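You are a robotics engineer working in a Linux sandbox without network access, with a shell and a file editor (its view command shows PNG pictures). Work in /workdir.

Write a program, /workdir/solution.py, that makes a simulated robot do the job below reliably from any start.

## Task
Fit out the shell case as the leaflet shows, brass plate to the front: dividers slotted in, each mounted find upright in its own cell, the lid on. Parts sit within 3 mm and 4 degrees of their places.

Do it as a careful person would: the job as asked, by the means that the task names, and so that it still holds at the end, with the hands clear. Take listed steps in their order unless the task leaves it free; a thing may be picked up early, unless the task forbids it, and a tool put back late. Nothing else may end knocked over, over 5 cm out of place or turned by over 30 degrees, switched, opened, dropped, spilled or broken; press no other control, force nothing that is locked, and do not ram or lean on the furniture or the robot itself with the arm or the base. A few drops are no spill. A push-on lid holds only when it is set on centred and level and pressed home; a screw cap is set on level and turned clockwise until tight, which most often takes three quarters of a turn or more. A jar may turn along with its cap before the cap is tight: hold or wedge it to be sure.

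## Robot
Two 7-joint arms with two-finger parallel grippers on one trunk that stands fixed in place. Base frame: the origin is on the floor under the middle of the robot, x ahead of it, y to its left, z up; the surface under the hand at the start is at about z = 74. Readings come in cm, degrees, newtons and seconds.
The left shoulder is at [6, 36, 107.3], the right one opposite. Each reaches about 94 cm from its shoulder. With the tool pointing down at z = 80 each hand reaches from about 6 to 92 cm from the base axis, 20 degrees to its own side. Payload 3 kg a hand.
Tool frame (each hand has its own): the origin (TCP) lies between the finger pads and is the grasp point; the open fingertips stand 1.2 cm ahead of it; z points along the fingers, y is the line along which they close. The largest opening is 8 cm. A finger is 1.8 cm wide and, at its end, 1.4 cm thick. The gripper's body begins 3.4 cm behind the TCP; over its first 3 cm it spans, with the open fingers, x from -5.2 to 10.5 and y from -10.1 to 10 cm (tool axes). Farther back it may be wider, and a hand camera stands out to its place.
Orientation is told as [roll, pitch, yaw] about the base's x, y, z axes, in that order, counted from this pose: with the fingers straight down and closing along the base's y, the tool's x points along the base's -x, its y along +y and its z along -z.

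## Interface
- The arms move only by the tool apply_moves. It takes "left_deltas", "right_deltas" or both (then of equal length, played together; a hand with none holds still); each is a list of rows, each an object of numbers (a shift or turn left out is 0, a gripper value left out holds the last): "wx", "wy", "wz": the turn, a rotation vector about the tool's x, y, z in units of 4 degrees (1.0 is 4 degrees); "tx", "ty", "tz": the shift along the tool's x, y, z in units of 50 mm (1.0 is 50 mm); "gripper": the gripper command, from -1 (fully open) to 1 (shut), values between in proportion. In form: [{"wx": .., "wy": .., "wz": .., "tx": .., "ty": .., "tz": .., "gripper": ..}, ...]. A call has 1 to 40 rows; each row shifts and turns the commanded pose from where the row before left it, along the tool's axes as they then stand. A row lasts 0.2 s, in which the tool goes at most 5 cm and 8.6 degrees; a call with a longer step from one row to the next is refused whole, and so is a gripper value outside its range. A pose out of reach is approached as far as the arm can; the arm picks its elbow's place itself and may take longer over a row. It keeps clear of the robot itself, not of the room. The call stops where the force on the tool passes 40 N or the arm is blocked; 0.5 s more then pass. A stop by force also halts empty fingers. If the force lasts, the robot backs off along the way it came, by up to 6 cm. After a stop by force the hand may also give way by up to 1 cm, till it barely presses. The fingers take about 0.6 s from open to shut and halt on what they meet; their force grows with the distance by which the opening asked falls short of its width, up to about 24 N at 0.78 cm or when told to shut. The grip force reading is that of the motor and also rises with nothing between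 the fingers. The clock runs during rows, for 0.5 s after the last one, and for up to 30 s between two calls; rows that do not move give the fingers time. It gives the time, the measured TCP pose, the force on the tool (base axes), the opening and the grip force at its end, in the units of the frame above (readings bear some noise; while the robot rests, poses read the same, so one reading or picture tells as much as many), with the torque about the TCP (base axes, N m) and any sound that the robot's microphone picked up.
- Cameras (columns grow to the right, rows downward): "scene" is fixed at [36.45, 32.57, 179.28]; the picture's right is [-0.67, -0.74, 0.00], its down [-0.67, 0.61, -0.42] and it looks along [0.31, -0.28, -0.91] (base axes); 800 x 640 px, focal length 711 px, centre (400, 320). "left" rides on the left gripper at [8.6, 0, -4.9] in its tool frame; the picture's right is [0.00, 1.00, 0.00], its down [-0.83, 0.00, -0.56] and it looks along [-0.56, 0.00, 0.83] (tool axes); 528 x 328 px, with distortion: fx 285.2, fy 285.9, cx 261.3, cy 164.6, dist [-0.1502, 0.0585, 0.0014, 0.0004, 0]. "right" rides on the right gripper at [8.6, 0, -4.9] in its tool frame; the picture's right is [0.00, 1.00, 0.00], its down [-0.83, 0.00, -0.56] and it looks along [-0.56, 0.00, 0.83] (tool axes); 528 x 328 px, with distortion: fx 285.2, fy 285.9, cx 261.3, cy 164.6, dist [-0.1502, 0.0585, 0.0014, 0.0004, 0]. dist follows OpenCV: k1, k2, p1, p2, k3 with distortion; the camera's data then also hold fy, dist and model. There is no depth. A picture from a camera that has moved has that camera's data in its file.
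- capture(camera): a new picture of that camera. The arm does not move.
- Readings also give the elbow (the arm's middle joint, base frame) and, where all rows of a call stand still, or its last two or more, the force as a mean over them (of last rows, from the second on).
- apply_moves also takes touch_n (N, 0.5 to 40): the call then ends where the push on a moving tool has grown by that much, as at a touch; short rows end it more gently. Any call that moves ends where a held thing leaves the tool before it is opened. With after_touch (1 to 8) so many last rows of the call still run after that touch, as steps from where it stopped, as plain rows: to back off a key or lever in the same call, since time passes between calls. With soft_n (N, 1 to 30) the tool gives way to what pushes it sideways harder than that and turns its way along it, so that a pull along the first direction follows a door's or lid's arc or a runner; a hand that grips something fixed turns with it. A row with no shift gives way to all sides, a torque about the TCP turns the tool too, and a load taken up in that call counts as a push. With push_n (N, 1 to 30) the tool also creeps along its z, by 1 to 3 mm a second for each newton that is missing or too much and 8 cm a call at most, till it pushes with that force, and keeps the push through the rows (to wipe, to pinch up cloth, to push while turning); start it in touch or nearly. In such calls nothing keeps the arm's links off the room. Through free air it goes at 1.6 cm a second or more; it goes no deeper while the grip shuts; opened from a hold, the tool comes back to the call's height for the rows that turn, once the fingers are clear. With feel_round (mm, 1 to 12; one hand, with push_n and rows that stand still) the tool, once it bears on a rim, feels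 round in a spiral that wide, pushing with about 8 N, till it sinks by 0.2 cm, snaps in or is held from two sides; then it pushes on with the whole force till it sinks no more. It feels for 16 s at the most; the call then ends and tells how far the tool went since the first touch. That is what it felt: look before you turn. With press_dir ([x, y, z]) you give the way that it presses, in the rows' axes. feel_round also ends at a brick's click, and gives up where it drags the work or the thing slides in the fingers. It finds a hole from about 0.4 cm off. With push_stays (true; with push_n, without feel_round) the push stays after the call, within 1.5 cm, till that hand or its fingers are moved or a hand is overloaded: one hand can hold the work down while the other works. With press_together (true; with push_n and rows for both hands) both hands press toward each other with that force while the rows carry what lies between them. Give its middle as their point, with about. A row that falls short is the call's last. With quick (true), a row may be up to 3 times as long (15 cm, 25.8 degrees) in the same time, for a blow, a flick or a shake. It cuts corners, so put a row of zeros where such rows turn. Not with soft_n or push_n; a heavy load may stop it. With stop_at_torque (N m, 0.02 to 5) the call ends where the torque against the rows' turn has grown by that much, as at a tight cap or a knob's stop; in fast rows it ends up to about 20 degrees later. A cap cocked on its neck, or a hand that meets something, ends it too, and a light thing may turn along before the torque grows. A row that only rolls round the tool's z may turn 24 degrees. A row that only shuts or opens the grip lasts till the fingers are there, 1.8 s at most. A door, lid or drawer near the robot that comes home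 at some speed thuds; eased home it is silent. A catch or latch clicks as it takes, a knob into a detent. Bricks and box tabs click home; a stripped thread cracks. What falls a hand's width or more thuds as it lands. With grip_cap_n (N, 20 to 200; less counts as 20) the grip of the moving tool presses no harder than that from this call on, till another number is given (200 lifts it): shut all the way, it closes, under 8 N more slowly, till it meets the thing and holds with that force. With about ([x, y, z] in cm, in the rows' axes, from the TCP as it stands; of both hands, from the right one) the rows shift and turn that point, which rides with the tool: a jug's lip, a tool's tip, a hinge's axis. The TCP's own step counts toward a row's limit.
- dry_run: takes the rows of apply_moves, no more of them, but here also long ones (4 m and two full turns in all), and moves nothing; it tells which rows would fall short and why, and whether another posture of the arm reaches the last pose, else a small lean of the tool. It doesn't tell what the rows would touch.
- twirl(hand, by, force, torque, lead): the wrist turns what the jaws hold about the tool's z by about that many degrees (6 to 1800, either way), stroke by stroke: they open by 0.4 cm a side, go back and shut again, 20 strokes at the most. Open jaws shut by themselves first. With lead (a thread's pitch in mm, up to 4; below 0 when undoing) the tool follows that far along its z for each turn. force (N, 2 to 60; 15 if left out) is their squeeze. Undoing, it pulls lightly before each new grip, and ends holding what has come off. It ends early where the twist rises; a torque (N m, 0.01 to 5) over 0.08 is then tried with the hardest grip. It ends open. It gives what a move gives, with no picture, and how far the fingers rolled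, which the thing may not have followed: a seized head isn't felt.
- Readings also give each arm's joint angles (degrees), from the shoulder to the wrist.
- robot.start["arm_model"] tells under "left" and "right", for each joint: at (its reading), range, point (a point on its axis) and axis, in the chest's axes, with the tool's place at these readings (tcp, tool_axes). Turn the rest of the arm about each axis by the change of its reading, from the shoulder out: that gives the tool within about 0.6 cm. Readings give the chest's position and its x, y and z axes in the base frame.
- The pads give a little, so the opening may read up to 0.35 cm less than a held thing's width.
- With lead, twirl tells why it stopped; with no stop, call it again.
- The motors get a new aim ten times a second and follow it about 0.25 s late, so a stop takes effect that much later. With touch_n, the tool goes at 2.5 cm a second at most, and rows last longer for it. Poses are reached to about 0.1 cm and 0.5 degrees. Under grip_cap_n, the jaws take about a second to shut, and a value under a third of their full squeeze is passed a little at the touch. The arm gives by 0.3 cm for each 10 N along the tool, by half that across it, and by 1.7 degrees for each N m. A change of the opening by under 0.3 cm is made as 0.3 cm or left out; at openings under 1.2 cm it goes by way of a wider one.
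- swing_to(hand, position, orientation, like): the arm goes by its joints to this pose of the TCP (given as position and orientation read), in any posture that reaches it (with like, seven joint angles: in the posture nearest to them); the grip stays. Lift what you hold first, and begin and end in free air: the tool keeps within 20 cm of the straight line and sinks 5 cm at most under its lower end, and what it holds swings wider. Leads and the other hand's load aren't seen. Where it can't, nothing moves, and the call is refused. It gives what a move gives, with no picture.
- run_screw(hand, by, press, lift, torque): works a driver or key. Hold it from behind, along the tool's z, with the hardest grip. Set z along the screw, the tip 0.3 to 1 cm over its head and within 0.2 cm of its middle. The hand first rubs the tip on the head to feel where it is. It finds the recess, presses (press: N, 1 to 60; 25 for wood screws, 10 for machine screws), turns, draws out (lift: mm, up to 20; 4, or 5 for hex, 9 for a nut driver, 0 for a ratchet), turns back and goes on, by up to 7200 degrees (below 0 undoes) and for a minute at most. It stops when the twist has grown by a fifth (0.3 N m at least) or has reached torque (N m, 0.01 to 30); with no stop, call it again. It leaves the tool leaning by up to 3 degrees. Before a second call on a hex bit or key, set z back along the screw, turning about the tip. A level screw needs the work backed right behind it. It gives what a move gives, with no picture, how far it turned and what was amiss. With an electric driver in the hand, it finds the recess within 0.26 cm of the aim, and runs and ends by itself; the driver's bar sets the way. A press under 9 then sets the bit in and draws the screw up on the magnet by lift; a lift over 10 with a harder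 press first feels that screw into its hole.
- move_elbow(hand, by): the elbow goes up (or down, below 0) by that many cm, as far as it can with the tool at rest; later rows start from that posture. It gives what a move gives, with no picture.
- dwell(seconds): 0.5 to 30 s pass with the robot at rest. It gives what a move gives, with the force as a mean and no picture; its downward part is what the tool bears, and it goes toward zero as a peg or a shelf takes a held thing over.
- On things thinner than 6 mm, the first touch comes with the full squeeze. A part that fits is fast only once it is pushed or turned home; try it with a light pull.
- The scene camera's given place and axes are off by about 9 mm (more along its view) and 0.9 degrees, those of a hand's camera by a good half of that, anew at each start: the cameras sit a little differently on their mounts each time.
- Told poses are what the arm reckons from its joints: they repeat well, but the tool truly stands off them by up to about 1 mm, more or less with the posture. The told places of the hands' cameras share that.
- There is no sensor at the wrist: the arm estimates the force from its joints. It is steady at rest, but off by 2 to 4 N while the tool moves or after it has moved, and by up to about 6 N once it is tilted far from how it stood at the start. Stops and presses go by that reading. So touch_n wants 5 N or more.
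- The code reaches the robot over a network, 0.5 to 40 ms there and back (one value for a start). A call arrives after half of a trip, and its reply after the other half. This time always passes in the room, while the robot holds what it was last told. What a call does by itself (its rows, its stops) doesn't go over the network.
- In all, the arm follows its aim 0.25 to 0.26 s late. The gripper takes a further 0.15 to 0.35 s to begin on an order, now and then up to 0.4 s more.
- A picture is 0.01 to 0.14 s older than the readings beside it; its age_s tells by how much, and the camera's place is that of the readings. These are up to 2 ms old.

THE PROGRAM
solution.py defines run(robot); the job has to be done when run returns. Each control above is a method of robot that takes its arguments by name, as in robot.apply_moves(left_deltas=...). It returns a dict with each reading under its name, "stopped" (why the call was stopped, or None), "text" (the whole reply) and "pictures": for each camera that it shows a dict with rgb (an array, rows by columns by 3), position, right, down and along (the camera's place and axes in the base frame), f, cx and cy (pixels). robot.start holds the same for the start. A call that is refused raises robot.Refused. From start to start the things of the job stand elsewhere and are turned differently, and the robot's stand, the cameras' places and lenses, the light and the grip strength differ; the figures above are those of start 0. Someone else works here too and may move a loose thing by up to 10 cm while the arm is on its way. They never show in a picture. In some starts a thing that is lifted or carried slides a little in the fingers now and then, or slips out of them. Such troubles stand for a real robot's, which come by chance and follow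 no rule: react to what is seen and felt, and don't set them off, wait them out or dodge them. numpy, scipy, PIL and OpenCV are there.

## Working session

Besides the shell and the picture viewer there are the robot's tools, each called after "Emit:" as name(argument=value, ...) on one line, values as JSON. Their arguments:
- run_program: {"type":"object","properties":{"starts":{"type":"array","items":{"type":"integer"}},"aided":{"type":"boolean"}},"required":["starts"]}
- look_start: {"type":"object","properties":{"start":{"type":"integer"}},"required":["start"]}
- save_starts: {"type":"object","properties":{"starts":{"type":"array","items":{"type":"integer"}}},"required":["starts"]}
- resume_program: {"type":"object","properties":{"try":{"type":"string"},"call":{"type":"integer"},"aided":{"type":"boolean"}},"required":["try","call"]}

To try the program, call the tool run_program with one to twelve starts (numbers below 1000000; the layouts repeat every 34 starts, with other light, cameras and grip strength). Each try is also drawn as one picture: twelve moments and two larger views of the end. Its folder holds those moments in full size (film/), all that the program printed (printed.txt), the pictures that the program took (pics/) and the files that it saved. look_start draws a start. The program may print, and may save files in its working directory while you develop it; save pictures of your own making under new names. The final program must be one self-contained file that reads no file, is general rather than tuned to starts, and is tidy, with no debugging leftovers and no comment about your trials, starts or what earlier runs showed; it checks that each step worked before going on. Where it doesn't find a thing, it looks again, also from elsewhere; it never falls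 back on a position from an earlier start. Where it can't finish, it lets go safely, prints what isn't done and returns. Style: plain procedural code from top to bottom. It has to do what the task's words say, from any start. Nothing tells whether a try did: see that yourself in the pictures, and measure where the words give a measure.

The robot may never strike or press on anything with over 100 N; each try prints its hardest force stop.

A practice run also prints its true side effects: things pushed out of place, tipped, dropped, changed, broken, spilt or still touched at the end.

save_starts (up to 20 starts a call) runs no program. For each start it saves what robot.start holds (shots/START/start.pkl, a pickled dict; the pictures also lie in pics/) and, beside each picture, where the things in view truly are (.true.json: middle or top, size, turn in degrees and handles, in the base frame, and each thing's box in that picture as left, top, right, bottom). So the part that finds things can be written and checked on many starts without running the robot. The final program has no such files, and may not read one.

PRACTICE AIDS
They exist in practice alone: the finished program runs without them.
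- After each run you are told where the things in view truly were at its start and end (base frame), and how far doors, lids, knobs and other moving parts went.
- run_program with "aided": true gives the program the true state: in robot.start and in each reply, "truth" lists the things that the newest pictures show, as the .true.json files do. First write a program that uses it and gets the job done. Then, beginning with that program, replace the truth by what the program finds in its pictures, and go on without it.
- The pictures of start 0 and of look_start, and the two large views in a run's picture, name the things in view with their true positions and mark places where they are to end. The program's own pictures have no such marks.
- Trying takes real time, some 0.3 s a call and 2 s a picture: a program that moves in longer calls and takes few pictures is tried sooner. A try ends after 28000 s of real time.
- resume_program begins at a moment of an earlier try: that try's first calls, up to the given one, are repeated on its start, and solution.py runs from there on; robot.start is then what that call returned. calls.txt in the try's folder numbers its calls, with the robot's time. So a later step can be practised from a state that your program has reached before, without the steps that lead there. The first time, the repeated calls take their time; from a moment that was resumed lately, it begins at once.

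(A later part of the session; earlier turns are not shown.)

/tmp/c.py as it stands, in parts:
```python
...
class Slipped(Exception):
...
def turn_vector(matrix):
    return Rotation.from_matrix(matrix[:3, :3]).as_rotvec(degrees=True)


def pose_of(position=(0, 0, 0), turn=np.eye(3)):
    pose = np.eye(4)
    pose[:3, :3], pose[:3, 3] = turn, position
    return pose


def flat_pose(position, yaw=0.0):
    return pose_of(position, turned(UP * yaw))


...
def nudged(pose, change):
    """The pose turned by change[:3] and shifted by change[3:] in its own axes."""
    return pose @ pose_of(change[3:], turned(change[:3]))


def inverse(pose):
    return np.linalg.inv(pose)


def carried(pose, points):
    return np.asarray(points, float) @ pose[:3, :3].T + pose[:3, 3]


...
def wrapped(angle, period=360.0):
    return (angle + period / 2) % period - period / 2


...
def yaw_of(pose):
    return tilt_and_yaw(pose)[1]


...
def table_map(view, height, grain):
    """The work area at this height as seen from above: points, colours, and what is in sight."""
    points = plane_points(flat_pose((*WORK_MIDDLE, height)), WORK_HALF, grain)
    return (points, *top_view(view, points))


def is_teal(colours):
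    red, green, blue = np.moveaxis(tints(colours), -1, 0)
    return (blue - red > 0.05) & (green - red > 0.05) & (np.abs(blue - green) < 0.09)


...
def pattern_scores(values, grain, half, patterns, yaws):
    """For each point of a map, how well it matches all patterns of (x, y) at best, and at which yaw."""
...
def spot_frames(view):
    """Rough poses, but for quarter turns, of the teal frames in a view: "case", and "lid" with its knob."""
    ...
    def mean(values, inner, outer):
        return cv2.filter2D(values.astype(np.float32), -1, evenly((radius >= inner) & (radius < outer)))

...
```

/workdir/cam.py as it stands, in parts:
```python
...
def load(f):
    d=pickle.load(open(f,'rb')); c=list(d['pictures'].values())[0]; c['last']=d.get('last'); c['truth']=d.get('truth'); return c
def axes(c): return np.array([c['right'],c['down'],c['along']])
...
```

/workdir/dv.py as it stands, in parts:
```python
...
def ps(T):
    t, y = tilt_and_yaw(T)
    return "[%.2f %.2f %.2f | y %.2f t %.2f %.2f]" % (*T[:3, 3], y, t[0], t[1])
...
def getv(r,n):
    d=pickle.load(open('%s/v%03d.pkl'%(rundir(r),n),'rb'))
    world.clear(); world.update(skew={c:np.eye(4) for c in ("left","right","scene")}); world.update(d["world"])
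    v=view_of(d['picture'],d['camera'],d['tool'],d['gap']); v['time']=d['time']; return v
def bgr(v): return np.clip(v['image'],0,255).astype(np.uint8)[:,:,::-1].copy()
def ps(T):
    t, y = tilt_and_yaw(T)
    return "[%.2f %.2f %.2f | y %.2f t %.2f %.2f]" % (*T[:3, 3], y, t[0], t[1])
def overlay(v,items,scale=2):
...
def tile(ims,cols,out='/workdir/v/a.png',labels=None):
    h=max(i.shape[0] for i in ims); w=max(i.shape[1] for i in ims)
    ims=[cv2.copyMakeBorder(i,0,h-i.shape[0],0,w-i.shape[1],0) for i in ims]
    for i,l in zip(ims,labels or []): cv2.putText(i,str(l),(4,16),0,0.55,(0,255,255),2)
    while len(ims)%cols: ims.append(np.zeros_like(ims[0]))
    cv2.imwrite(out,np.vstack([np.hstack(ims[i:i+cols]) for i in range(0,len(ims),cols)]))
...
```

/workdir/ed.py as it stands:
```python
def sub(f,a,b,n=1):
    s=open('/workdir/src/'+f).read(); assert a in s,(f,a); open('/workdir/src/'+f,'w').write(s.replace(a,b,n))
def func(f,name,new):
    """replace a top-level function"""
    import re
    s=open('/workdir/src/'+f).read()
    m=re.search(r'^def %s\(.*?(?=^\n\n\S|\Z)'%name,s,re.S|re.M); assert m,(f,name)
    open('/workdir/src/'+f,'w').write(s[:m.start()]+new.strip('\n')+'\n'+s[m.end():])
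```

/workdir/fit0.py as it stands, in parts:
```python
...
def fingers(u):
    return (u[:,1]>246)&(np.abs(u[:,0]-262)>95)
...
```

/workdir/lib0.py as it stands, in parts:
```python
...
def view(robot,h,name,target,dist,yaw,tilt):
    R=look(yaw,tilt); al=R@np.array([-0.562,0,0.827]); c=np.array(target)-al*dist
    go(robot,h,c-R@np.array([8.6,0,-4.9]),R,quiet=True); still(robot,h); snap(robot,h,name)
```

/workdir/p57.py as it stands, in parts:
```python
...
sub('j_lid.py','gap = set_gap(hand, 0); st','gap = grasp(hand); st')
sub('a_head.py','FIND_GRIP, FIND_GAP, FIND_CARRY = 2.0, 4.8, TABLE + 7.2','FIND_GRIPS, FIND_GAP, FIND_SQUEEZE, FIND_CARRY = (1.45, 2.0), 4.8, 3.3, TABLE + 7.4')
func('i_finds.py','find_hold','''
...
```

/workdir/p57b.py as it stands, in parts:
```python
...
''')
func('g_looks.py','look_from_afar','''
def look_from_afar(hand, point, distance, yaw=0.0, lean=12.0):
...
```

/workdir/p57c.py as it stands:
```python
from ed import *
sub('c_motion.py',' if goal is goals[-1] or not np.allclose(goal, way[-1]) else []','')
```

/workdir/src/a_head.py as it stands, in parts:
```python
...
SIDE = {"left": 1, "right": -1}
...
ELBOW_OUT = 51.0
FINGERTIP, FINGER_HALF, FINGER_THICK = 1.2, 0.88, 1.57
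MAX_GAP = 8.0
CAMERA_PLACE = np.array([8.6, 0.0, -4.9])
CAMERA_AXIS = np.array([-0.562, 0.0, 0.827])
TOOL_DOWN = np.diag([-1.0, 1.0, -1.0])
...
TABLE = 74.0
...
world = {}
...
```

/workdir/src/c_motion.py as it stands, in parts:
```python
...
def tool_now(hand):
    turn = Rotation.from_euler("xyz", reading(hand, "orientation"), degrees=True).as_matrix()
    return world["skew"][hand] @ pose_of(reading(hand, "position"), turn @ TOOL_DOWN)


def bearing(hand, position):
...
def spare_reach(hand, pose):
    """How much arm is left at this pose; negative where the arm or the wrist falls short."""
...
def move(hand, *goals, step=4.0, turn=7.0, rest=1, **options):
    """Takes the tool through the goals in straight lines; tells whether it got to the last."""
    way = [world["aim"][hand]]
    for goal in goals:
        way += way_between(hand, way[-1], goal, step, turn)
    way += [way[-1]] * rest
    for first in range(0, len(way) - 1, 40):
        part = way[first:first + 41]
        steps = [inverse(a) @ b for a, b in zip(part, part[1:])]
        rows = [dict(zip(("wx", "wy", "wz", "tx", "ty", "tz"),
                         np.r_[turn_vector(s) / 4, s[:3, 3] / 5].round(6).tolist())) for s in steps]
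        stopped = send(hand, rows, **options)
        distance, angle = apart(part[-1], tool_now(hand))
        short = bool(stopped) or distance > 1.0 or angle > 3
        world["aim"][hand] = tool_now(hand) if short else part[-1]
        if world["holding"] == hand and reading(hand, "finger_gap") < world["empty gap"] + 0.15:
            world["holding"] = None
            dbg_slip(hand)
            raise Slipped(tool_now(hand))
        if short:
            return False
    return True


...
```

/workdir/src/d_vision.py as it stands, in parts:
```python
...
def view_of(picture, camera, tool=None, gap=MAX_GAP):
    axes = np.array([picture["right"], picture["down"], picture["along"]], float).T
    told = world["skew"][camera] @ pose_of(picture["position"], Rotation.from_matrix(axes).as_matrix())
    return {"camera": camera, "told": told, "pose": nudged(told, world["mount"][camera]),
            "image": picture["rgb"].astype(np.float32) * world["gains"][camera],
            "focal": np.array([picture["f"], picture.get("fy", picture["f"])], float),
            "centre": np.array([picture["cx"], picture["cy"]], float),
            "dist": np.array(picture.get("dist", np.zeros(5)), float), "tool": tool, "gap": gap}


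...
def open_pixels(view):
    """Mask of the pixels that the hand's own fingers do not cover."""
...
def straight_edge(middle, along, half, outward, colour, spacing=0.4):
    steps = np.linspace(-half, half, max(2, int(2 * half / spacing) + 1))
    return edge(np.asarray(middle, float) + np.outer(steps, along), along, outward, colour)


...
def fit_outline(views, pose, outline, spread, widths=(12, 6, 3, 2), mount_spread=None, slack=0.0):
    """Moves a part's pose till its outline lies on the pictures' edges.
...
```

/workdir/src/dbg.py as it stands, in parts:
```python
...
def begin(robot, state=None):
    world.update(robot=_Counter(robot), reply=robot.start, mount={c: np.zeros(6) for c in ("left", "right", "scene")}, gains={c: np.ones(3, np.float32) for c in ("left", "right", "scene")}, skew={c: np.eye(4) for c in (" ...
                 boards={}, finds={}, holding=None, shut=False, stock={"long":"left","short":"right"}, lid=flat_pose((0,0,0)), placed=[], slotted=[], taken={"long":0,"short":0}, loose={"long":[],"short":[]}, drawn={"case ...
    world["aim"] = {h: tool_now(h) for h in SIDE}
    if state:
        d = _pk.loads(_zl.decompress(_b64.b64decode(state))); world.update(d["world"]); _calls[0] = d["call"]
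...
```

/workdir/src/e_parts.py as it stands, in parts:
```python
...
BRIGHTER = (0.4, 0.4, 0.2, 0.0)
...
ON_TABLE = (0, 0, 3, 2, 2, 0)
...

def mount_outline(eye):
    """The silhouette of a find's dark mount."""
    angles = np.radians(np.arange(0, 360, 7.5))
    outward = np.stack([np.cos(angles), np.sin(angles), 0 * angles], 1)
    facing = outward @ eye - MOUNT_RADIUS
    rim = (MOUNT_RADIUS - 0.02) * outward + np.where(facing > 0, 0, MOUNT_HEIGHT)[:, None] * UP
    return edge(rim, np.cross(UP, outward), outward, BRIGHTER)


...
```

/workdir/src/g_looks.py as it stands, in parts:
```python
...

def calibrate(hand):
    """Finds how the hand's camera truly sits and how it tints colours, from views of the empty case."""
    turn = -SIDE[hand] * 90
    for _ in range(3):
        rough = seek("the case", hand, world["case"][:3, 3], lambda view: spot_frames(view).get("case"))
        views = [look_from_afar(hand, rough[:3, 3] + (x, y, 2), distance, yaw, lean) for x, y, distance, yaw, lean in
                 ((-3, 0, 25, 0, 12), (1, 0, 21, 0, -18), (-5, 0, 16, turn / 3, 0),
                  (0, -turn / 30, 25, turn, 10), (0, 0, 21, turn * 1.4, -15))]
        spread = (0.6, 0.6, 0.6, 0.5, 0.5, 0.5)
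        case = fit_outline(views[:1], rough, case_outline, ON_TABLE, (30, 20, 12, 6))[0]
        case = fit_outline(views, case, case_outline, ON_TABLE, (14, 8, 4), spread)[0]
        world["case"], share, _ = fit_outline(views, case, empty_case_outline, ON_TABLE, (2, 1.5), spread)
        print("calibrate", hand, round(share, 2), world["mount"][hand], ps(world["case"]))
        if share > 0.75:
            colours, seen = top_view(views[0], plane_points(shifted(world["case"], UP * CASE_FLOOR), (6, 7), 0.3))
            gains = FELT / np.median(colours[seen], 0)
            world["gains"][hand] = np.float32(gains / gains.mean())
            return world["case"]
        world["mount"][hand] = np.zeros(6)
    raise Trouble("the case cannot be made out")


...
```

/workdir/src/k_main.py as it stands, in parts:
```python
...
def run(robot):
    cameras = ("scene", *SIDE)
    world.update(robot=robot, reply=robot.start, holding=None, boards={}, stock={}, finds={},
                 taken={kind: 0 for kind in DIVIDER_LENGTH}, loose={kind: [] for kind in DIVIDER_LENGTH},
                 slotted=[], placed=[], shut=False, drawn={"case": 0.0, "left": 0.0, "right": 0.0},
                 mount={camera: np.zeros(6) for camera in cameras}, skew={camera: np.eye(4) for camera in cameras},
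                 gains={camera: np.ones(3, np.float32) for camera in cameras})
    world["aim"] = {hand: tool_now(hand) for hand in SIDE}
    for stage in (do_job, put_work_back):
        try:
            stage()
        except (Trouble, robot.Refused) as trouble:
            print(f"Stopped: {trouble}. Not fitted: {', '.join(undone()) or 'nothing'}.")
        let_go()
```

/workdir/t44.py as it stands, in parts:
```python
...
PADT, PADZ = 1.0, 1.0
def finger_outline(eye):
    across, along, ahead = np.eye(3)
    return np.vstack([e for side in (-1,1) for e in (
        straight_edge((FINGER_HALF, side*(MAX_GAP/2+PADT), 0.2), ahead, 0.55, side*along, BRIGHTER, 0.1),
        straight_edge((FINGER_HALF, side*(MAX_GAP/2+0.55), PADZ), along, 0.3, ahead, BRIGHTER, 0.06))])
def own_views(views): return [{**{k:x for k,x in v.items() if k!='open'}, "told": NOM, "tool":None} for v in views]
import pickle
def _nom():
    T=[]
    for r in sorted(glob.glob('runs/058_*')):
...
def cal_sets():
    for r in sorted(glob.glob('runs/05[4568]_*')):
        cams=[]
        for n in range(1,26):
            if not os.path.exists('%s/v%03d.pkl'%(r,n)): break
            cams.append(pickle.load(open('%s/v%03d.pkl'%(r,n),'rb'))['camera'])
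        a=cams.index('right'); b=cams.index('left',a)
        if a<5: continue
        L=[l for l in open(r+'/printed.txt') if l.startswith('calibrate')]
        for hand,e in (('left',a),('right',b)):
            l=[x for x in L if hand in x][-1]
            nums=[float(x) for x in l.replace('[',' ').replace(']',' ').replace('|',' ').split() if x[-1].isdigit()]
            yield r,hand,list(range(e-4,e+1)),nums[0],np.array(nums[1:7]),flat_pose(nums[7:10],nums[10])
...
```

```bash
cd /workdir; cat dv.py | head -60; cat ed.py; cat sm.py | head -70; python3 - <<'E'
import pickle
d=pickle.load(open('runs/058_start123/v005.pkl','rb'))
print({k:v for k,v in d['picture'].items() if k!='rgb'}); print(d['tool'])
E
```

```text
import pickle,glob,sys,cv2,numpy as np
def ps(T):
    t, y = tilt_and_yaw(T)
    return "[%.2f %.2f %.2f | y %.2f t %.2f %.2f]" % (*T[:3, 3], y, t[0], t[1])
def lib():
    g={"ps":ps}
    for f in sorted(glob.glob('/workdir/src/[a-z]_*.py')): exec(compile(open(f).read(),f,'exec'),g)
    return g
globals().update({k:v for k,v in lib().items() if not k.startswith('__')})
np.set_printoptions(precision=2, suppress=True, linewidth=160)
def rundir(r): return glob.glob('/workdir/runs/%03d_*'%r)[0] if isinstance(r,int) else r
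def getv(r,n):
    d=pickle.load(open('%s/v%03d.pkl'%(rundir(r),n),'rb'))
    world.clear(); world.update(skew={c:np.eye(4) for c in ("left","right","scene")}); world.update(d["world"])
    v=view_of(d['picture'],d['camera'],d['tool'],d['gap']); v['time']=d['time']; return v
def bgr(v): return np.clip(v['image'],0,255).astype(np.uint8)[:,:,::-1].copy()
def ps(T):
    t, y = tilt_and_yaw(T)
    return "[%.2f %.2f %.2f | y %.2f t %.2f %.2f]" % (*T[:3, 3], y, t[0], t[1])
def overlay(v,items,scale=2):
    im=cv2.resize(bgr(v),None,fx=scale,fy=scale,interpolation=cv2.INTER_CUBIC)
    for pose,outline in items:
        s=find_edges(v,pose,outline,2)
        if not len(s['found']): continue
        u=project(v,carried(pose,s['points'])); m=np.abs(((u-s['pixels'])*s['normals']).sum(1))
        for p,ok in zip(u,s['found']&(m<1.2)):
            cv2.circle(im,tuple(np.round(((p+.5)*scale-.5)*8).astype(int).tolist()),10,(0,255,0) if ok else (0,0,255),-1,cv2.LINE_AA,3)
    return im
def tile(ims,cols,out='/workdir/v/a.png',labels=None):
    h=max(i.shape[0] for i in ims); w=max(i.shape[1] for i in ims)
    ims=[cv2.copyMakeBorder(i,0,h-i.shape[0],0,w-i.shape[1],0) for i in ims]
    for i,l in zip(ims,labels or []): cv2.putText(i,str(l),(4,16),0,0.55,(0,255,255),2)
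    while len(ims)%cols: ims.append(np.zeros_like(ims[0]))
    cv2.imwrite(out,np.vstack([np.hstack(ims[i:i+cols]) for i in range(0,len(ims),cols)]))
if __name__=='__main__':
    r=sys.argv[1]; r=int(r) if r.isdigit() else r; sc=float(sys.argv[2]); ns=[int(a) for a in sys.argv[4:]]
    tile([cv2.resize(bgr(getv(r,n)),None,fx=sc,fy=sc,interpolation=cv2.INTER_CUBIC if sc>1 else cv2.INTER_AREA) for n in ns],int(sys.argv[3]),labels=ns)
def sub(f,a,b,n=1):
    s=open('/workdir/src/'+f).read(); assert a in s,(f,a); open('/workdir/src/'+f,'w').write(s.replace(a,b,n))
def func(f,name,new):
    """replace a top-level function"""
    import re
    s=open('/workdir/src/'+f).read()
    m=re.search(r'^def %s\(.*?(?=^\n\n\S|\Z)'%name,s,re.S|re.M); assert m,(f,name)
    open('/workdir/src/'+f,'w').write(s[:m.start()]+new.strip('\n')+'\n'+s[m.end():])
import sys,glob,re
for d in sorted(glob.glob('runs/%03d_*'%int(sys.argv[1]))):
    L=[l.rstrip() for l in open(d+'/printed.txt') if l.strip()]
    print('==',d)
    out=[]
    for l in L:
        if l.startswith('divider'): out.append('\n div')
        elif 'biased' in l: out.append(l.strip()[7:])
        elif 'step D' in l: out.append('D'+l.split()[4])
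        elif l.startswith('RESULT'): out.append('OK')
        elif 'on wall' in l: out.append('w')
        elif l.startswith('place') or l.startswith('relay'): out.append('\n '+' '.join(l.split()[:3]))
        elif 'DROP' in l: out.append('DROP')
        elif l.startswith('RES '): out.append('t' if 'twist' in l else 'p')
        elif l.startswith('   CELL') and 'brief' not in sys.argv and (not out or out[-1] in('DROP',) or out[-1].startswith('\n')): out.append(re.search(r'\[(\S+ \S+) \S+ \| y (\S+)',l).expand(r'(\1 \2)'))
        elif 'lid down' in l: out.append('L'+l.split()[2])
        elif l.startswith(('EVENT','Stopped','The ','Trace')) or 'EVENT' in l: out.append('\n  '+l[:150]+'\n')
        elif l.startswith('MARK') and l.split()[1] in('placed','checked'): out.append('\n '+l.split()[1])
    print(' '.join(out))
{'position': array([ 63.92,  -2.66, 105.47]), 'right': array([-0.0068,  1.    ,  0.0016]), 'down': array([0.9265, 0.0058, 0.3765]), 'along': array([ 0.3764,  0.0041, -0.9265]), 'f': 285.2, 'cx': 261.3, 'cy': 164.6, 'fy': 285.9, 'dist': array([-0.1502,  0.0585,  0.0014,  0.0004,  0.    ]), 'model': 'radial', 'age_s': 0.02}
[[-9.77769834e-01 -4.87010765e-03 -2.09624509e-01  7.12900000e+01]
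 [-5.11963766e-03  9.99986685e-01  6.47750899e-04 -2.56000000e+00]
 [ 2.09618563e-01  1.70655282e-03 -9.77781748e-01  9.88200000e+01]
 [ 0.00000000e+00  0.00000000e+00  0.00000000e+00  1.00000000e+00]]
```

```bash
cd /workdir; cp -r src src_bak_058; cat > p1.py <<'E'
from ed import *
sub('a_head.py','CAMERA_PLACE = np.array([8.6, 0.0, -4.9])','CAMERA_PLACE = np.array([8.6, 0.0, -4.96])')
sub('a_head.py','FINGERTIP, FINGER_HALF, FINGER_THICK = 1.2, 0.88, 1.57','FINGERTIP, FINGER_HALF, FINGER_THICK = 1.2, 0.88, 1.57\nPAD_THICK, PAD_END = 0.965, 0.98')
sub('d_vision.py','''Rotation.from_matrix(axes).as_matrix())
''','''Rotation.from_matrix(axes).as_matrix())
    if tool is not None:
        told[:3, 3] = carried(tool, CAMERA_PLACE)
''')
sub('e_parts.py','''def mount_outline(eye):''','''def finger_outline(eye):
    """The ends and backs of the open fingers' dark pads, in tool axes."""
    _, along, ahead = np.eye(3)
    return np.vstack([edges for side in (-1, 1) for edges in (
        straight_edge((FINGER_HALF, side * (MAX_GAP / 2 + PAD_THICK), 0.2), ahead, 0.55, side * along, BRIGHTER, 0.1),
        straight_edge((FINGER_HALF, side * (MAX_GAP / 2 + 0.55), PAD_END), along, 0.3, ahead, BRIGHTER, 0.06))])


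def mount_outline(eye):''')
sub('g_looks.py','''def calibrate(hand):''','''def sight_fingers(views):
    """Corrects the camera's place on its hand by where its views show that hand's open fingers."""
    hand = views[0]["camera"]
    before = world["mount"][hand]
    own = [dict(view, told=inverse(view["tool"]) @ view["told"], open=np.ones_like(open_pixels(view))) for view in views]
    share = fit_outline(own, np.eye(4), finger_outline, np.zeros(6), (14, 6, 3, 2), (0, 0, 0, 0.5, 0.5, 0.5))[1]
    print("   fingers", hand, round(share, 2), world["mount"][hand] - before)
    if share < 0.7 or np.linalg.norm(world["mount"][hand] - before) > 0.5:
        world["mount"][hand] = before


def calibrate(hand):''')
sub('g_looks.py','''        if share > 0.75:
''','''        if share > 0.75:
            sight_fingers(views)
            world["case"] = fit_outline(views, world["case"], empty_case_outline, ON_TABLE, (3, 2, 1.5))[0]
''')
E
PYTHONPATH=. python3 p1.py
cat > t45.py <<'E'
from t44 import cal_sets
from dv import *
import io,contextlib
out=[]
for r,hand,ns,share,mount,case in cal_sets():
    views=[getv(r,n) for n in ns]; T=[t for t in world['truth'] or [] if t['name'].startswith('shell case') or t['name']=='shell case']
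    world['mount'][hand]=mount.copy()
    spread=(0.6,0.6,0.6,0.5,0.5,0.5)
    c0,s0,_=fit_outline(views,case,empty_case_outline,ON_TABLE,(3,2,1.5),spread); m0=world['mount'][hand].copy()
    with contextlib.redirect_stdout(io.StringIO()): sight_fingers(views)
    c1,s1,_=fit_outline(views,c0,empty_case_outline,ON_TABLE,(3,2,1.5))
    d=world['mount'][hand]-m0
    tc=np.array(T[0]['centre'][:2]) if T else np.full(2,np.nan)
    out.append((*d[3:],s0,s1,*(c0[:2,3]-tc),*(c1[:2,3]-tc)))
    if np.abs(d).max()>0.15 or not d.any(): print(r,hand,np.array(out[-1]))
out=np.array(out); print(len(out)); print(np.nanmean(out,0)); print(np.nanstd(out,0))
E
python3 t45.py
```

```text
nominal [[0.0004, -0.827, -0.5623, 8.6], [1.0, 0.0004, 0.0002, 0.0], [0.0001, -0.5623, 0.827, -4.96], [0.0, 0.0, 0.0, 1.0]] [0. 0. 0.]
runs/055_start117 left [  0.     0.     0.     0.     0.   -59.37  59.5  -59.37  59.5 ]
runs/056_start103 right [-0.04 -0.16  0.13  0.97  0.49  0.06 -0.17 -0.02 -0.17]
runs/056_start113 right [  0.     0.     0.     0.08   0.08 -74.31  74.21 -74.32  74.18]
runs/058_start122 right [-0.04 -0.16  0.08  0.93  0.49 -0.01  0.03 -0.09 -0.07]
runs/058_start126 right [  0.     0.     0.     0.06   0.06 -68.6   69.56 -68.57  69.68]
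52
[-0.   -0.03 -0.01  0.92  0.87 -3.88  3.9  -3.89  3.91]
[ 0.03  0.04  0.04  0.22  0.23 15.79 15.87 15.79 15.88]
```

```bash
cd /workdir; cat > p1.py <<'E'
from ed import *
func('g_looks.py','sight_fingers','''
def sight_fingers(views):
    """Finds how far a hand's fingers stand off where its arm reckons them, from views that show them open."""
    hand = views[0]["camera"]
    own = [dict(view, told=inverse(view["tool"]) @ view["told"], open=np.ones_like(open_pixels(view))) for view in views]
    offset, share, _ = fit_outline(own, np.eye(4), finger_outline, (0, 0, 0, 0.5, 0.5, 0.5), (14, 6, 3, 2))
    print("   fingers", hand, round(share, 2), offset[:3, 3])
    if share > 0.7 and np.linalg.norm(offset[:3, 3]) < 0.5:
        world["offset"][hand] = offset
        world["aim"][hand] = world["aim"][hand] @ offset
        world["mount"][hand][3:] -= offset[:3, 3] @ own[0]["told"][:3, :3]
''')
sub('g_looks.py','''            world["case"] = fit_outline(views, world["case"], empty_case_outline, ON_TABLE, (3, 2, 1.5))[0]
''','')
sub('c_motion.py','''turn @ TOOL_DOWN)

''','''turn @ TOOL_DOWN) @ world["offset"][hand]

''')
sub('c_motion.py','''        steps = [inverse(a) @ b for a, b in zip(part, part[1:])]
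''','''        steps = [world["offset"][hand] @ inverse(a) @ b @ inverse(world["offset"][hand]) for a, b in zip(part, part[1:])]
''')
sub('k_main.py','''                 gains={camera''','''                 offset={hand: np.eye(4) for hand in SIDE}, gains={camera''')
sub('dbg.py','''                 boards={}, finds={}''','''                 offset={h: np.eye(4) for h in SIDE}, boards={}, finds={}''')
E
PYTHONPATH=. python3 p1.py; sed -i 's/world.clear(); world.update(skew=/world.clear(); world.update(offset={c:np.eye(4) for c in ("left","right")},skew=/' dv.py
cat > t45.py <<'E'
from t44 import cal_sets
from dv import *
import io,contextlib
out=[]
for r,hand,ns,share,mount,case in cal_sets():
    views=[getv(r,n) for n in ns]
    world['mount'][hand]=mount.copy()
    spread=(0.6,0.6,0.6,0.5,0.5,0.5)
    c0,s0,_=fit_outline(views,case,empty_case_outline,ON_TABLE,(3,2,1.5),spread); m0=world['mount'][hand].copy()
    if s0<0.5: continue
    with contextlib.redirect_stdout(io.StringIO()): sight_fingers(views)
    d=world['offset'][hand][:3,3]
    out.append((*d,s0,*(m0-mount)))
    if np.abs(d).max()>0.1 or not d.any() or '123' in r: print(r,hand,np.array(out[-1]))
out=np.array(out); print(len(out)); print(np.nanmean(out,0)); print(np.nanstd(out,0))
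E
python3 t45.py; grep -n calibrate runs/058_start12[23]/printed.txt
```

```text
nominal [[0.0004, -0.827, -0.5623, 8.6], [1.0, 0.0004, 0.0002, 0.0], [0.0001, -0.5623, 0.827, -4.96], [0.0, 0.0, 0.0, 1.0]] [0. 0. 0.]
runs/054_start100 left [-0.05  0.03  0.11  0.98  0.06 -0.01  0.06  0.02  0.04 -0.01]
runs/054_start103 right [-0.03  0.02 -0.2   0.97  0.1   0.03  0.02 -0.01  0.03 -0.02]
runs/056_start100 left [-0.05  0.03  0.12  0.97  0.03  0.03 -0.   -0.01  0.04 -0.  ]
runs/056_start103 right [-0.06  0.04 -0.2   0.97  0.08 -0.08 -0.04  0.04  0.03  0.01]
runs/058_start122 right [-0.09  0.04 -0.15  0.93  0.08 -0.07  0.05  0.03  0.05  0.01]
49
[-0.03  0.   -0.01  0.98  0.06  0.    0.    0.    0.03 -0.  ]
[0.02 0.03 0.06 0.01 0.05 0.08 0.07 0.04 0.03 0.02]
runs/058_start122/printed.txt:1:calibrate left 0.98 [-0.22  0.46  0.81  0.15 -0.45  0.91] [73.86 4.54 74.00 | y 0.10 t 0.00 0.00]
runs/058_start122/printed.txt:2:calibrate right 0.94 [-0.05  0.14 -0.44  0.69 -0.08  0.9 ] [73.86 4.53 74.00 | y 0.14 t 0.00 0.00]
runs/058_start123/printed.txt:1:calibrate left 0.99 [-0.61 -0.01  0.58  0.18 -0.56  0.95] [73.79 4.46 74.00 | y 0.17 t 0.00 0.00]
runs/058_start123/printed.txt:2:calibrate right 0.9 [-0.17  0.21 -0.71  0.08  0.2   0.94] [73.81 4.22 74.00 | y 0.88 t 0.00 0.00]
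```

```bash
cd /workdir; cat > t46.py <<'E'
from dv import *
r='runs/058_start123'
for n in range(1,16):
    v=getv(r,n); print(n,v['camera'],round(v['time'],1),None if v['tool'] is None else ps(v['tool']@pose_of((0,0,0),TOOL_DOWN)),[ (t['centre'],t['yaw']) for t in world['truth'] or [] if t['name']=='shell case'])
E
python3 t46.py; head -12 runs/058_start123/printed.txt
```

```text
1 scene 4.3 None []
2 left 8.4 [69.45 3.26 98.93 | y 0.18 t 0.16 11.90] [([73.8, 4.5, 76.3], -90.0)]
3 left 10.7 [63.44 10.23 98.87 | y 0.19 t 0.06 11.90] [([73.8, 4.5, 76.3], -90.0)]
4 left 13.2 [69.27 -1.28 98.88 | y 0.18 t 0.16 11.90] [([73.8, 4.5, 76.3], -90.0)]
5 right 21.9 [71.29 -2.56 98.82 | y 0.29 t 0.04 12.10] [([73.8, 4.5, 76.3], -90.0)]
6 left 29.6 [68.45 4.40 92.55 | y 0.10 t -0.02 12.10] [([73.8, 4.5, 76.3], -90.0)]
7 left 32.2 [67.67 4.42 86.92 | y 0.00 t 0.00 -18.10] [([73.8, 4.5, 76.3], -90.0)]
8 left 34.9 [68.28 4.56 84.40 | y -30.10 t 0.14 0.04] [([73.8, 4.5, 76.3], -90.0)]
9 left 38.2 [73.63 9.98 92.56 | y -89.99 t 10.00 0.10] [([73.8, 4.5, 76.3], -90.0)]
10 left 41.1 [77.29 9.45 87.26 | y -125.89 t -12.05 8.60] [([73.8, 4.5, 76.3], -90.0)]
11 right 50.5 [67.78 4.03 98.68 | y -0.08 t -0.18 12.00] [([73.8, 4.5, 76.3], -90.0)]
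12 right 52.7 [68.97 3.51 92.34 | y -0.08 t -0.18 12.00] [([73.8, 4.5, 76.3], -90.0)]
13 right 55.2 [68.14 3.49 86.69 | y -0.12 t -0.13 -17.80] [([73.8, 4.5, 76.3], -90.0)]
14 right 57.9 [68.71 3.30 84.16 | y 29.80 t -0.05 0.09] [([73.8, 4.5, 76.3], -90.0)]
15 right 61.2 [73.98 -2.10 92.31 | y 89.90 t -10.20 0.02] [([73.8, 4.5, 76.3], -90.0)]
calibrate left 0.99 [-0.61 -0.01  0.58  0.18 -0.56  0.95] [73.79 4.46 74.00 | y 0.17 t 0.00 0.00]
calibrate right 0.9 [-0.17  0.21 -0.71  0.08  0.2   0.94] [73.81 4.22 74.00 | y 0.88 t 0.00 0.00]
   board 17 [70.56 32.84 74.00 | y -3.00 t 0.00 0.00] [70.50 32.86 74.00 | y -2.98 t 0.00 0.00] [0.7]
   board 18 [72.62 -23.50 74.00 | y 0.24 t 0.00 0.00] [72.50 -23.53 74.00 | y 0.46 t 0.00 0.00] [0.73]
MARK looked call 44 t=83
   measure green sea glass 19 [54.59 -16.81 74.55 | y 70.75 t 0.13 -16.67] 0.88 off 0.9
relay green sea glass right [57.95 -16.64 74.80 | y 70.75 t 0.00 0.00]
   hover 20 [0.58 0.00 0.00 | y -0.00 t 0.00 0.00] 0.54
   measure green sea glass 21 [54.86 -16.27 74.56 | y 71.29 t 0.15 -18.33] 0.96 off 0.6
relay green sea glass right [57.94 -16.14 74.80 | y 71.29 t 0.00 0.00]
   hover 22 [-0.06 0.08 0.00 | y -0.00 t 0.00 0.00] 0.5
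   gripped right t=114 [54.31 -16.31 75.99 | y 161.13 t 0.23 -18.50] F [-3.5, 3.2, -1.0] gap 3.64 18.4  
```

```bash
cd /workdir; cat > t46.py <<'E'
from dv import *
r='runs/058_start123'
for n in (2,3,4,5,11):
    v=getv(r,n)
    points, colours, seen = table_map(v, TABLE + 2.3, 0.4)
    scores, yaws = pattern_scores(is_teal(colours) & seen, 0.4, 19, frame_pattern, range(-90, 90, 3))
    print(n,scores.max(),{k:ps(p) for k,p in spot_frames(v).items()})
views=[getv(r,n) for n in range(12,17)]
spread=(0.6,0.6,0.6,0.5,0.5,0.5)
ims=[]
for mount,case in (([-0.17,0.21,-0.71,0.08,0.2,0.94],flat_pose((73.81,4.22,74),0.88)),(np.zeros(6),flat_pose((73.8,4.46,74),0.17))):
    world['mount']['right']=np.array(mount,float); world['offset']['right']=np.eye(4)
    for k in range(3):
        case = fit_outline(views, case, case_outline, ON_TABLE, (14, 8, 4), spread)[0]
        case,s,d=fit_outline(views,case,empty_case_outline,ON_TABLE,(2,1.5),spread); print(ps(case),round(s,2),world['mount']['right'])
    if not ims: ims=[overlay(v,[(case,empty_case_outline)],1.3) for v in views]
    sight_fingers(views)
ims.append(cv2.resize(bgr(getv(r,2)),None,fx=1.3,fy=1.3))
tile(ims,2)
E
python3 t46.py
```

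```text
2 0.11354582011699677 {}
3 0.16832669079303741 {}
4 0.09117647260427475 {}
5 0.6960784792900085 {'case': '[73.60 4.80 74.00 | y 0.00 t 0.00 0.00]'}
11 0.6983441710472107 {'case': '[74.00 3.60 74.00 | y 0.00 t 0.00 0.00]'}
[73.81 4.32 74.00 | y 0.45 t 0.00 0.00] 0.93 [-0.17 -0.11 -0.37  0.24  0.18  0.94]
[73.81 4.32 74.00 | y 0.45 t 0.00 0.00] 0.93 [-0.17 -0.11 -0.37  0.24  0.18  0.94]
[73.81 4.32 74.00 | y 0.45 t 0.00 0.00] 0.93 [-0.17 -0.11 -0.37  0.24  0.18  0.94]
   fingers right 0.95 [ 0.04 -0.12 -0.03]
[73.81 4.32 74.00 | y 0.45 t 0.00 0.00] 0.93 [-0.17 -0.11 -0.37  0.24  0.18  0.94]
[73.81 4.32 74.00 | y 0.45 t 0.00 0.00] 0.93 [-0.17 -0.11 -0.37  0.24  0.18  0.94]
[73.81 4.32 74.00 | y 0.45 t 0.00 0.00] 0.93 [-0.17 -0.11 -0.37  0.24  0.18  0.94]
   fingers right 0.95 [ 0.04 -0.12 -0.03]
```

View /workdir/v/a.png

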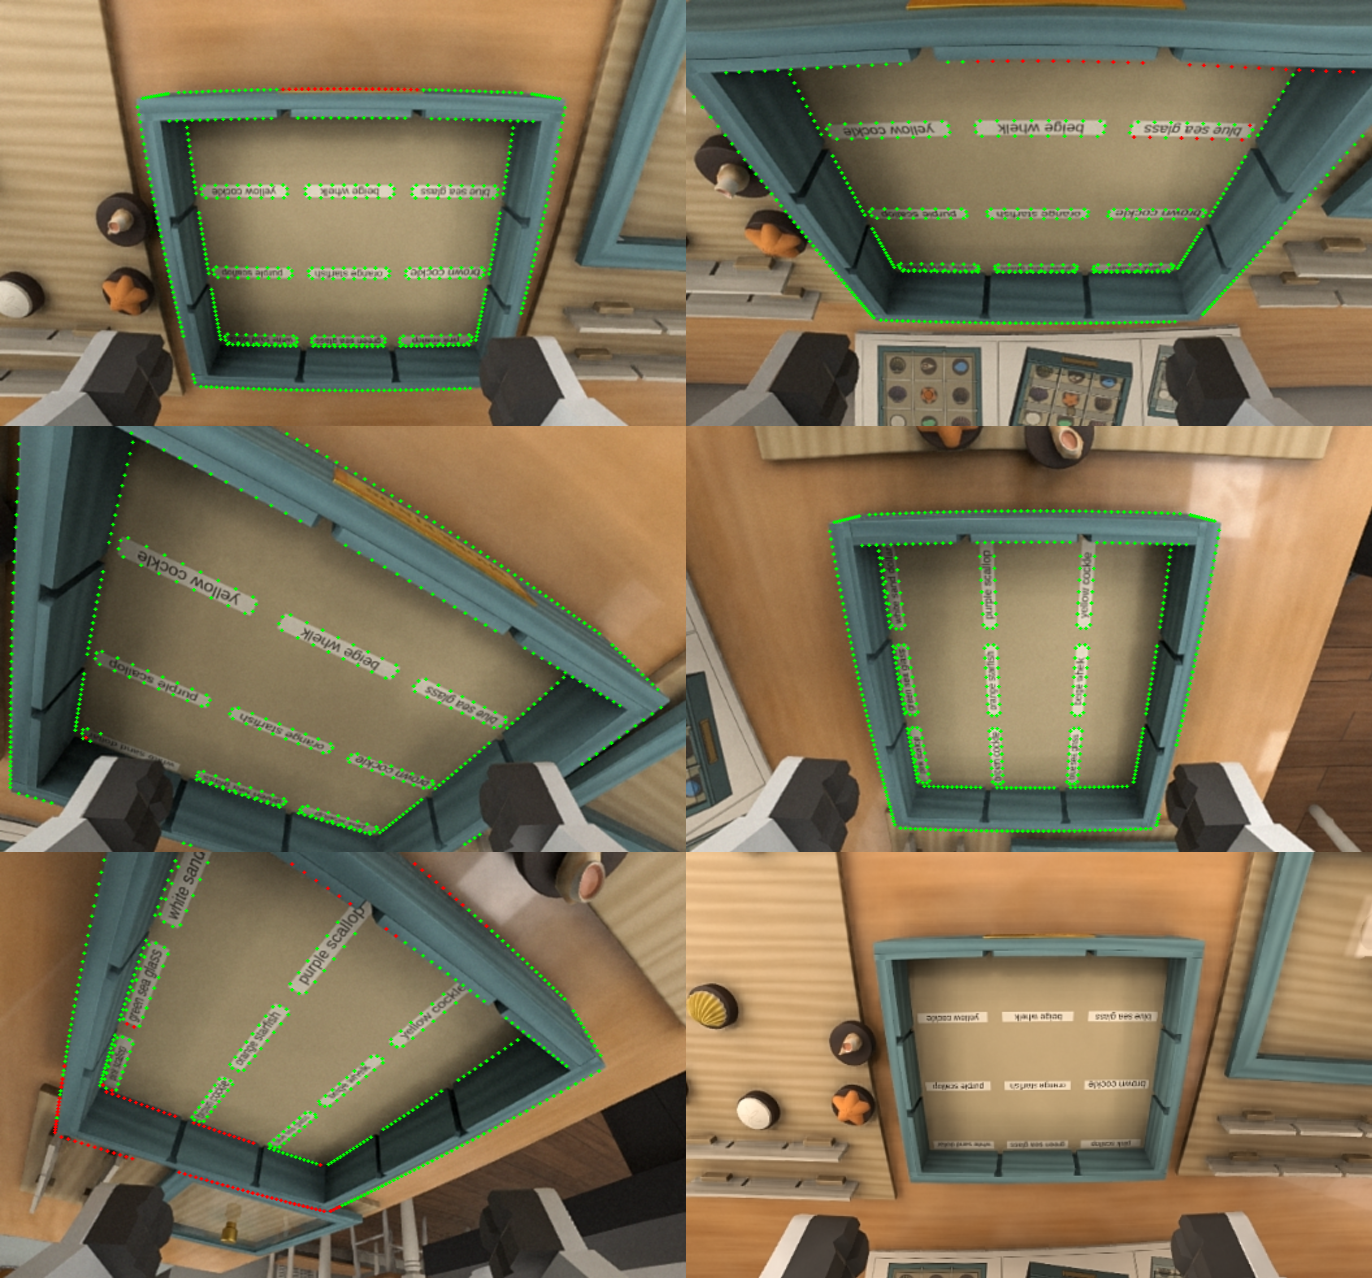

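```bash
cd /workdir; cat > t46.py <<'E'
from dv import *
for r,first,hand,case,m in (('runs/058_start123',12,'right',flat_pose((73.79,4.46,74),0.17),[-0.17,-0.11,-0.37,0.24,0.18,0.94]),('runs/058_start123',6,'left',flat_pose((73.79,4.46,74),0.17),[-0.61,-0.01,0.58,0.18,-0.56,0.95]),('runs/058_start122',9,'right',flat_pose((73.86,4.54,74),0.1),[-0.05,0.14,-0.44,0.69,-0.08,0.9])):
  print(r,hand)
  for n in range(first,first+5):
    v=getv(r,n); world['mount'][hand]=np.array(m,float)
    _,s,_=fit_outline([v],case,empty_case_outline,np.zeros(6),(8,5,3,2,1.5),(2,2,2,2,2,2))
    print(n,v['camera'],ps(v['tool']@pose_of((0,0,0),TOOL_DOWN)),'spare %.1f'%spare_reach(hand,v['tool']),round(s,2),world['mount'][hand], pickle.load(open('%s/v%03d.pkl'%(r,n),'rb'))['picture']['age_s'])
E
python3 t46.py; sed -n 1,30p runs/058_start123/calls.txt | cut -c1-200
```

```text
runs/058_start123 right
12 right [68.97 3.51 92.34 | y -0.08 t -0.18 12.00] spare 2.2 0.96 [ 0.07 -0.24 -0.13  0.49  0.27  0.95] 0.033
13 right [68.14 3.49 86.69 | y -0.12 t -0.13 -17.80] spare 11.9 1.0 [ 0.05 -0.42  0.02  0.45  0.26  0.96] 0.015
14 right [68.71 3.30 84.16 | y 29.80 t -0.05 0.09] spare 6.6 1.0 [-0.07 -0.35 -0.05  0.46  0.24  0.98] 0.04
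15 right [73.98 -2.10 92.31 | y 89.90 t -10.20 0.02] spare 2.7 1.0 [-0.42 -0.42 -0.32  0.41  0.22  1.03] 0.03
16 right [75.86 -2.54 87.04 | y 126.01 t 11.91 8.78] spare 2.1 0.94 [-0.29 -0.69 -0.49  0.41  0.26  0.96] 0.045
runs/058_start123 left
6 left [68.45 4.40 92.55 | y 0.10 t -0.02 12.10] spare 6.3 0.96 [-0.61 -0.19  0.52  0.18 -0.54  0.95] 0.023
7 left [67.67 4.42 86.92 | y 0.00 t 0.00 -18.10] spare 16.7 0.99 [-0.67 -0.07  0.55  0.13 -0.58  0.96] 0.015
8 left [68.28 4.56 84.40 | y -30.10 t 0.14 0.04] spare 10.9 1.0 [-0.56 -0.07  0.51  0.14 -0.51  0.95] 0.03
9 left [73.63 9.98 92.56 | y -89.99 t 10.00 0.10] spare 6.5 1.0 [-0.62 -0.14  0.51  0.24 -0.49  0.97] 0.02
10 left [77.29 9.45 87.26 | y -125.89 t -12.05 8.60] spare 3.0 1.0 [-0.65 -0.04  0.58  0.26 -0.52  0.98] 0.035
runs/058_start122 right
9 right [69.22 3.62 92.62 | y 0.18 t 0.16 12.00] spare 1.9 0.96 [-0.23  0.13 -0.38  0.74 -0.15  0.92] 0.036
10 right [68.41 3.63 86.86 | y 0.38 t 0.02 -17.90] spare 11.7 0.96 [-0.23  0.08 -0.31  0.71 -0.03  0.98] 0.022
11 right [68.92 3.40 84.31 | y 30.10 t -0.09 -0.05] spare 6.4 0.97 [-0.08  0.05 -0.36  0.69 -0.03  0.96] 0.05
12 right [74.34 -1.97 92.50 | y 90.21 t -10.00 -0.14] spare 2.4 0.94 [-0.08  0.01 -0.42  0.66 -0.1   0.88] 0.043
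13 right [76.14 -2.39 87.22 | y 126.27 t 12.13 8.66] spare 1.8 0.97 [-0.13  0.23 -0.42  0.6  -0.1   0.88] 0.028
1 2.2 s swing_to
2 4.3 s swing_to
3 4.3 s capture
4 8.4 s apply_moves
5 8.4 s capture
6 10.7 s apply_moves
7 10.7 s capture
8 13.2 s apply_moves
9 13.2 s capture
10 17.0 s swing_to
11 21.9 s apply_moves
12 21.9 s capture
13 25.7 s swing_to
14 29.6 s apply_moves
15 29.6 s capture
16 32.2 s apply_moves
17 32.2 s capture
18 34.9 s apply_moves
19 34.9 s capture
20 38.2 s apply_moves
21 38.2 s capture
22 41.1 s apply_moves
23 41.1 s capture
24 42.7 s apply_moves
25 46.2 s swing_to
26 50.5 s apply_moves
27 50.5 s capture
28 52.7 s apply_moves
29 52.7 s capture
30 55.2 s apply_moves
```

```bash
cd /workdir; cat > t47.py <<'E'
from dv import *
import io,contextlib,os
from scipy.optimize import least_squares
def sets():
    for r in sorted(glob.glob('runs/05[4568]_*')):
        cams=[]
        for n in range(1,26):
            if not os.path.exists('%s/v%03d.pkl'%(r,n)): break
            d=pickle.load(open('%s/v%03d.pkl'%(r,n),'rb')); cams.append((d['camera'],None if d['tool'] is None else yaw_of(d['tool']@pose_of((0,0,0),TOOL_DOWN))))
        L=[l for l in open(r+'/printed.txt') if l.startswith('calibrate')]
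        if len(L)!=2: continue
        for hand in SIDE:
            e=next(i+1 for i,(c,y) in enumerate(cams) if c==hand and abs(abs(y)-126)<2)
            l=[x for x in L if hand in x][-1]
            nums=[float(x) for x in l.replace('[',' ').replace(']',' ').replace('|',' ').split() if x[-1].isdigit()]
            yield r,hand,list(range(e-4,e+1)),nums[0],np.array(nums[1:7]),flat_pose(nums[7:10],nums[10])
def pnp(views,case,hand,w):
    m0=world['mount'][hand].copy(); seen=[]
    for v in views:
        c,s,_=fit_outline([v],case,empty_case_outline,(2,2,2,2,2,2),(6,3,2,1.5))
        seen.append(inverse(c)@v['pose'])
    def res(p):
        c=nudged(case,(0,0,p[6],p[7],p[8],0)); out=[]
        for v,C in zip(views,seen):
            e=inverse(nudged(v['told'],p[:6]))@c@C
            out+=[*(turn_vector(e)*w),*e[:3,3]]
        return out
    s=least_squares(res,np.r_[m0,0,0,0]); p=s.x
    return p[:6],nudged(case,(0,0,p[6],p[7],p[8],0))
if __name__=='__main__':
  out={}
  for r,hand,ns,share,mount,case in sets():
    views=[getv(r,n) for n in ns]; T=[t for t in world['truth'] if t['name']=='shell case'][0]
    world['mount'][hand]=mount.copy()
    spread=(0.6,0.6,0.6,0.5,0.5,0.5)
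    c0,s0,_=fit_outline(views,case,empty_case_outline,ON_TABLE,(3,2,1.5),spread); m0=world['mount'][hand].copy()
    for tag in ('joint',0.15,0.4):
        world['mount'][hand]=m0.copy()
        m,c=(m0,c0) if tag=='joint' else pnp(views,c0,hand,tag)
        world['mount'][hand]=m.copy(); world['offset'][hand]=np.eye(4)
        with contextlib.redirect_stdout(io.StringIO()): sight_fingers(views)
        d=world['offset'][hand][:3,3]
        out.setdefault(tag,[]).append((*d,*(c[:2,3]-T['centre'][:2]),wrapped(yaw_of(c)-T['yaw']-90)))
    if np.abs(out['joint'][-1][:3]).max()>0.1: print(r,hand,*[np.array(o[-1]) for o in out.values()])
  np.set_printoptions(precision=3)
  for t,o in out.items(): o=np.array(o); print(t,len(o),o.mean(0),o.std(0),np.abs(o).max(0))
E
python3 t47.py
```

```text
runs/054_start100 left [-0.05  0.03  0.11  0.07 -0.08  0.05] [-0.04  0.02  0.09  0.03 -0.05  0.03] [-0.04  0.01  0.09  0.03 -0.06  0.07]
runs/054_start103 right [-0.03  0.02 -0.2   0.04 -0.16  0.12] [ 0.03  0.01 -0.16 -0.01 -0.15  0.36] [ 0.02  0.01 -0.18  0.   -0.16  0.1 ]
runs/056_start100 left [-0.05  0.03  0.12  0.07 -0.08  0.07] [-0.03  0.01  0.09  0.03 -0.06  0.04] [-0.03  0.01  0.09  0.03 -0.06  0.05]
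runs/056_start103 right [-0.06  0.04 -0.2   0.06 -0.17  0.06] [ 0.03  0.01 -0.17 -0.   -0.16  0.36] [ 0.02  0.02 -0.18  0.02 -0.17  0.02]
runs/058_start122 right [-0.09  0.04 -0.15 -0.01  0.03  0.05] [-0.03  0.02 -0.13  0.    0.01 -0.02] [-0.04  0.03 -0.13  0.01  0.01 -0.06]
runs/058_start123 right [ 0.04 -0.12 -0.03  0.01 -0.18  0.45] [-0.01  0.01 -0.04 -0.03 -0.06  0.22] [-0.01 -0.01 -0.04 -0.03 -0.07  0.47]
joint 56 [-0.026 -0.    -0.01  -3.602  3.623  0.072] [ 0.025  0.036  0.054 15.251 15.324  0.14 ] [ 0.091  0.123  0.2   74.313 74.209  0.454]
0.15 56 [-0.01   0.019 -0.016 -3.482  3.692 -0.221] [ 0.014  0.015  0.046 14.738 15.61   0.519] [ 0.036  0.059  0.174 75.484 74.204  3.545]
0.4 56 [-0.011  0.014 -0.015 -3.506  3.672 -0.118] [ 0.013  0.013  0.047 14.83  15.528  0.369] [ 0.037  0.038  0.18  75.371 73.334  2.436]
```

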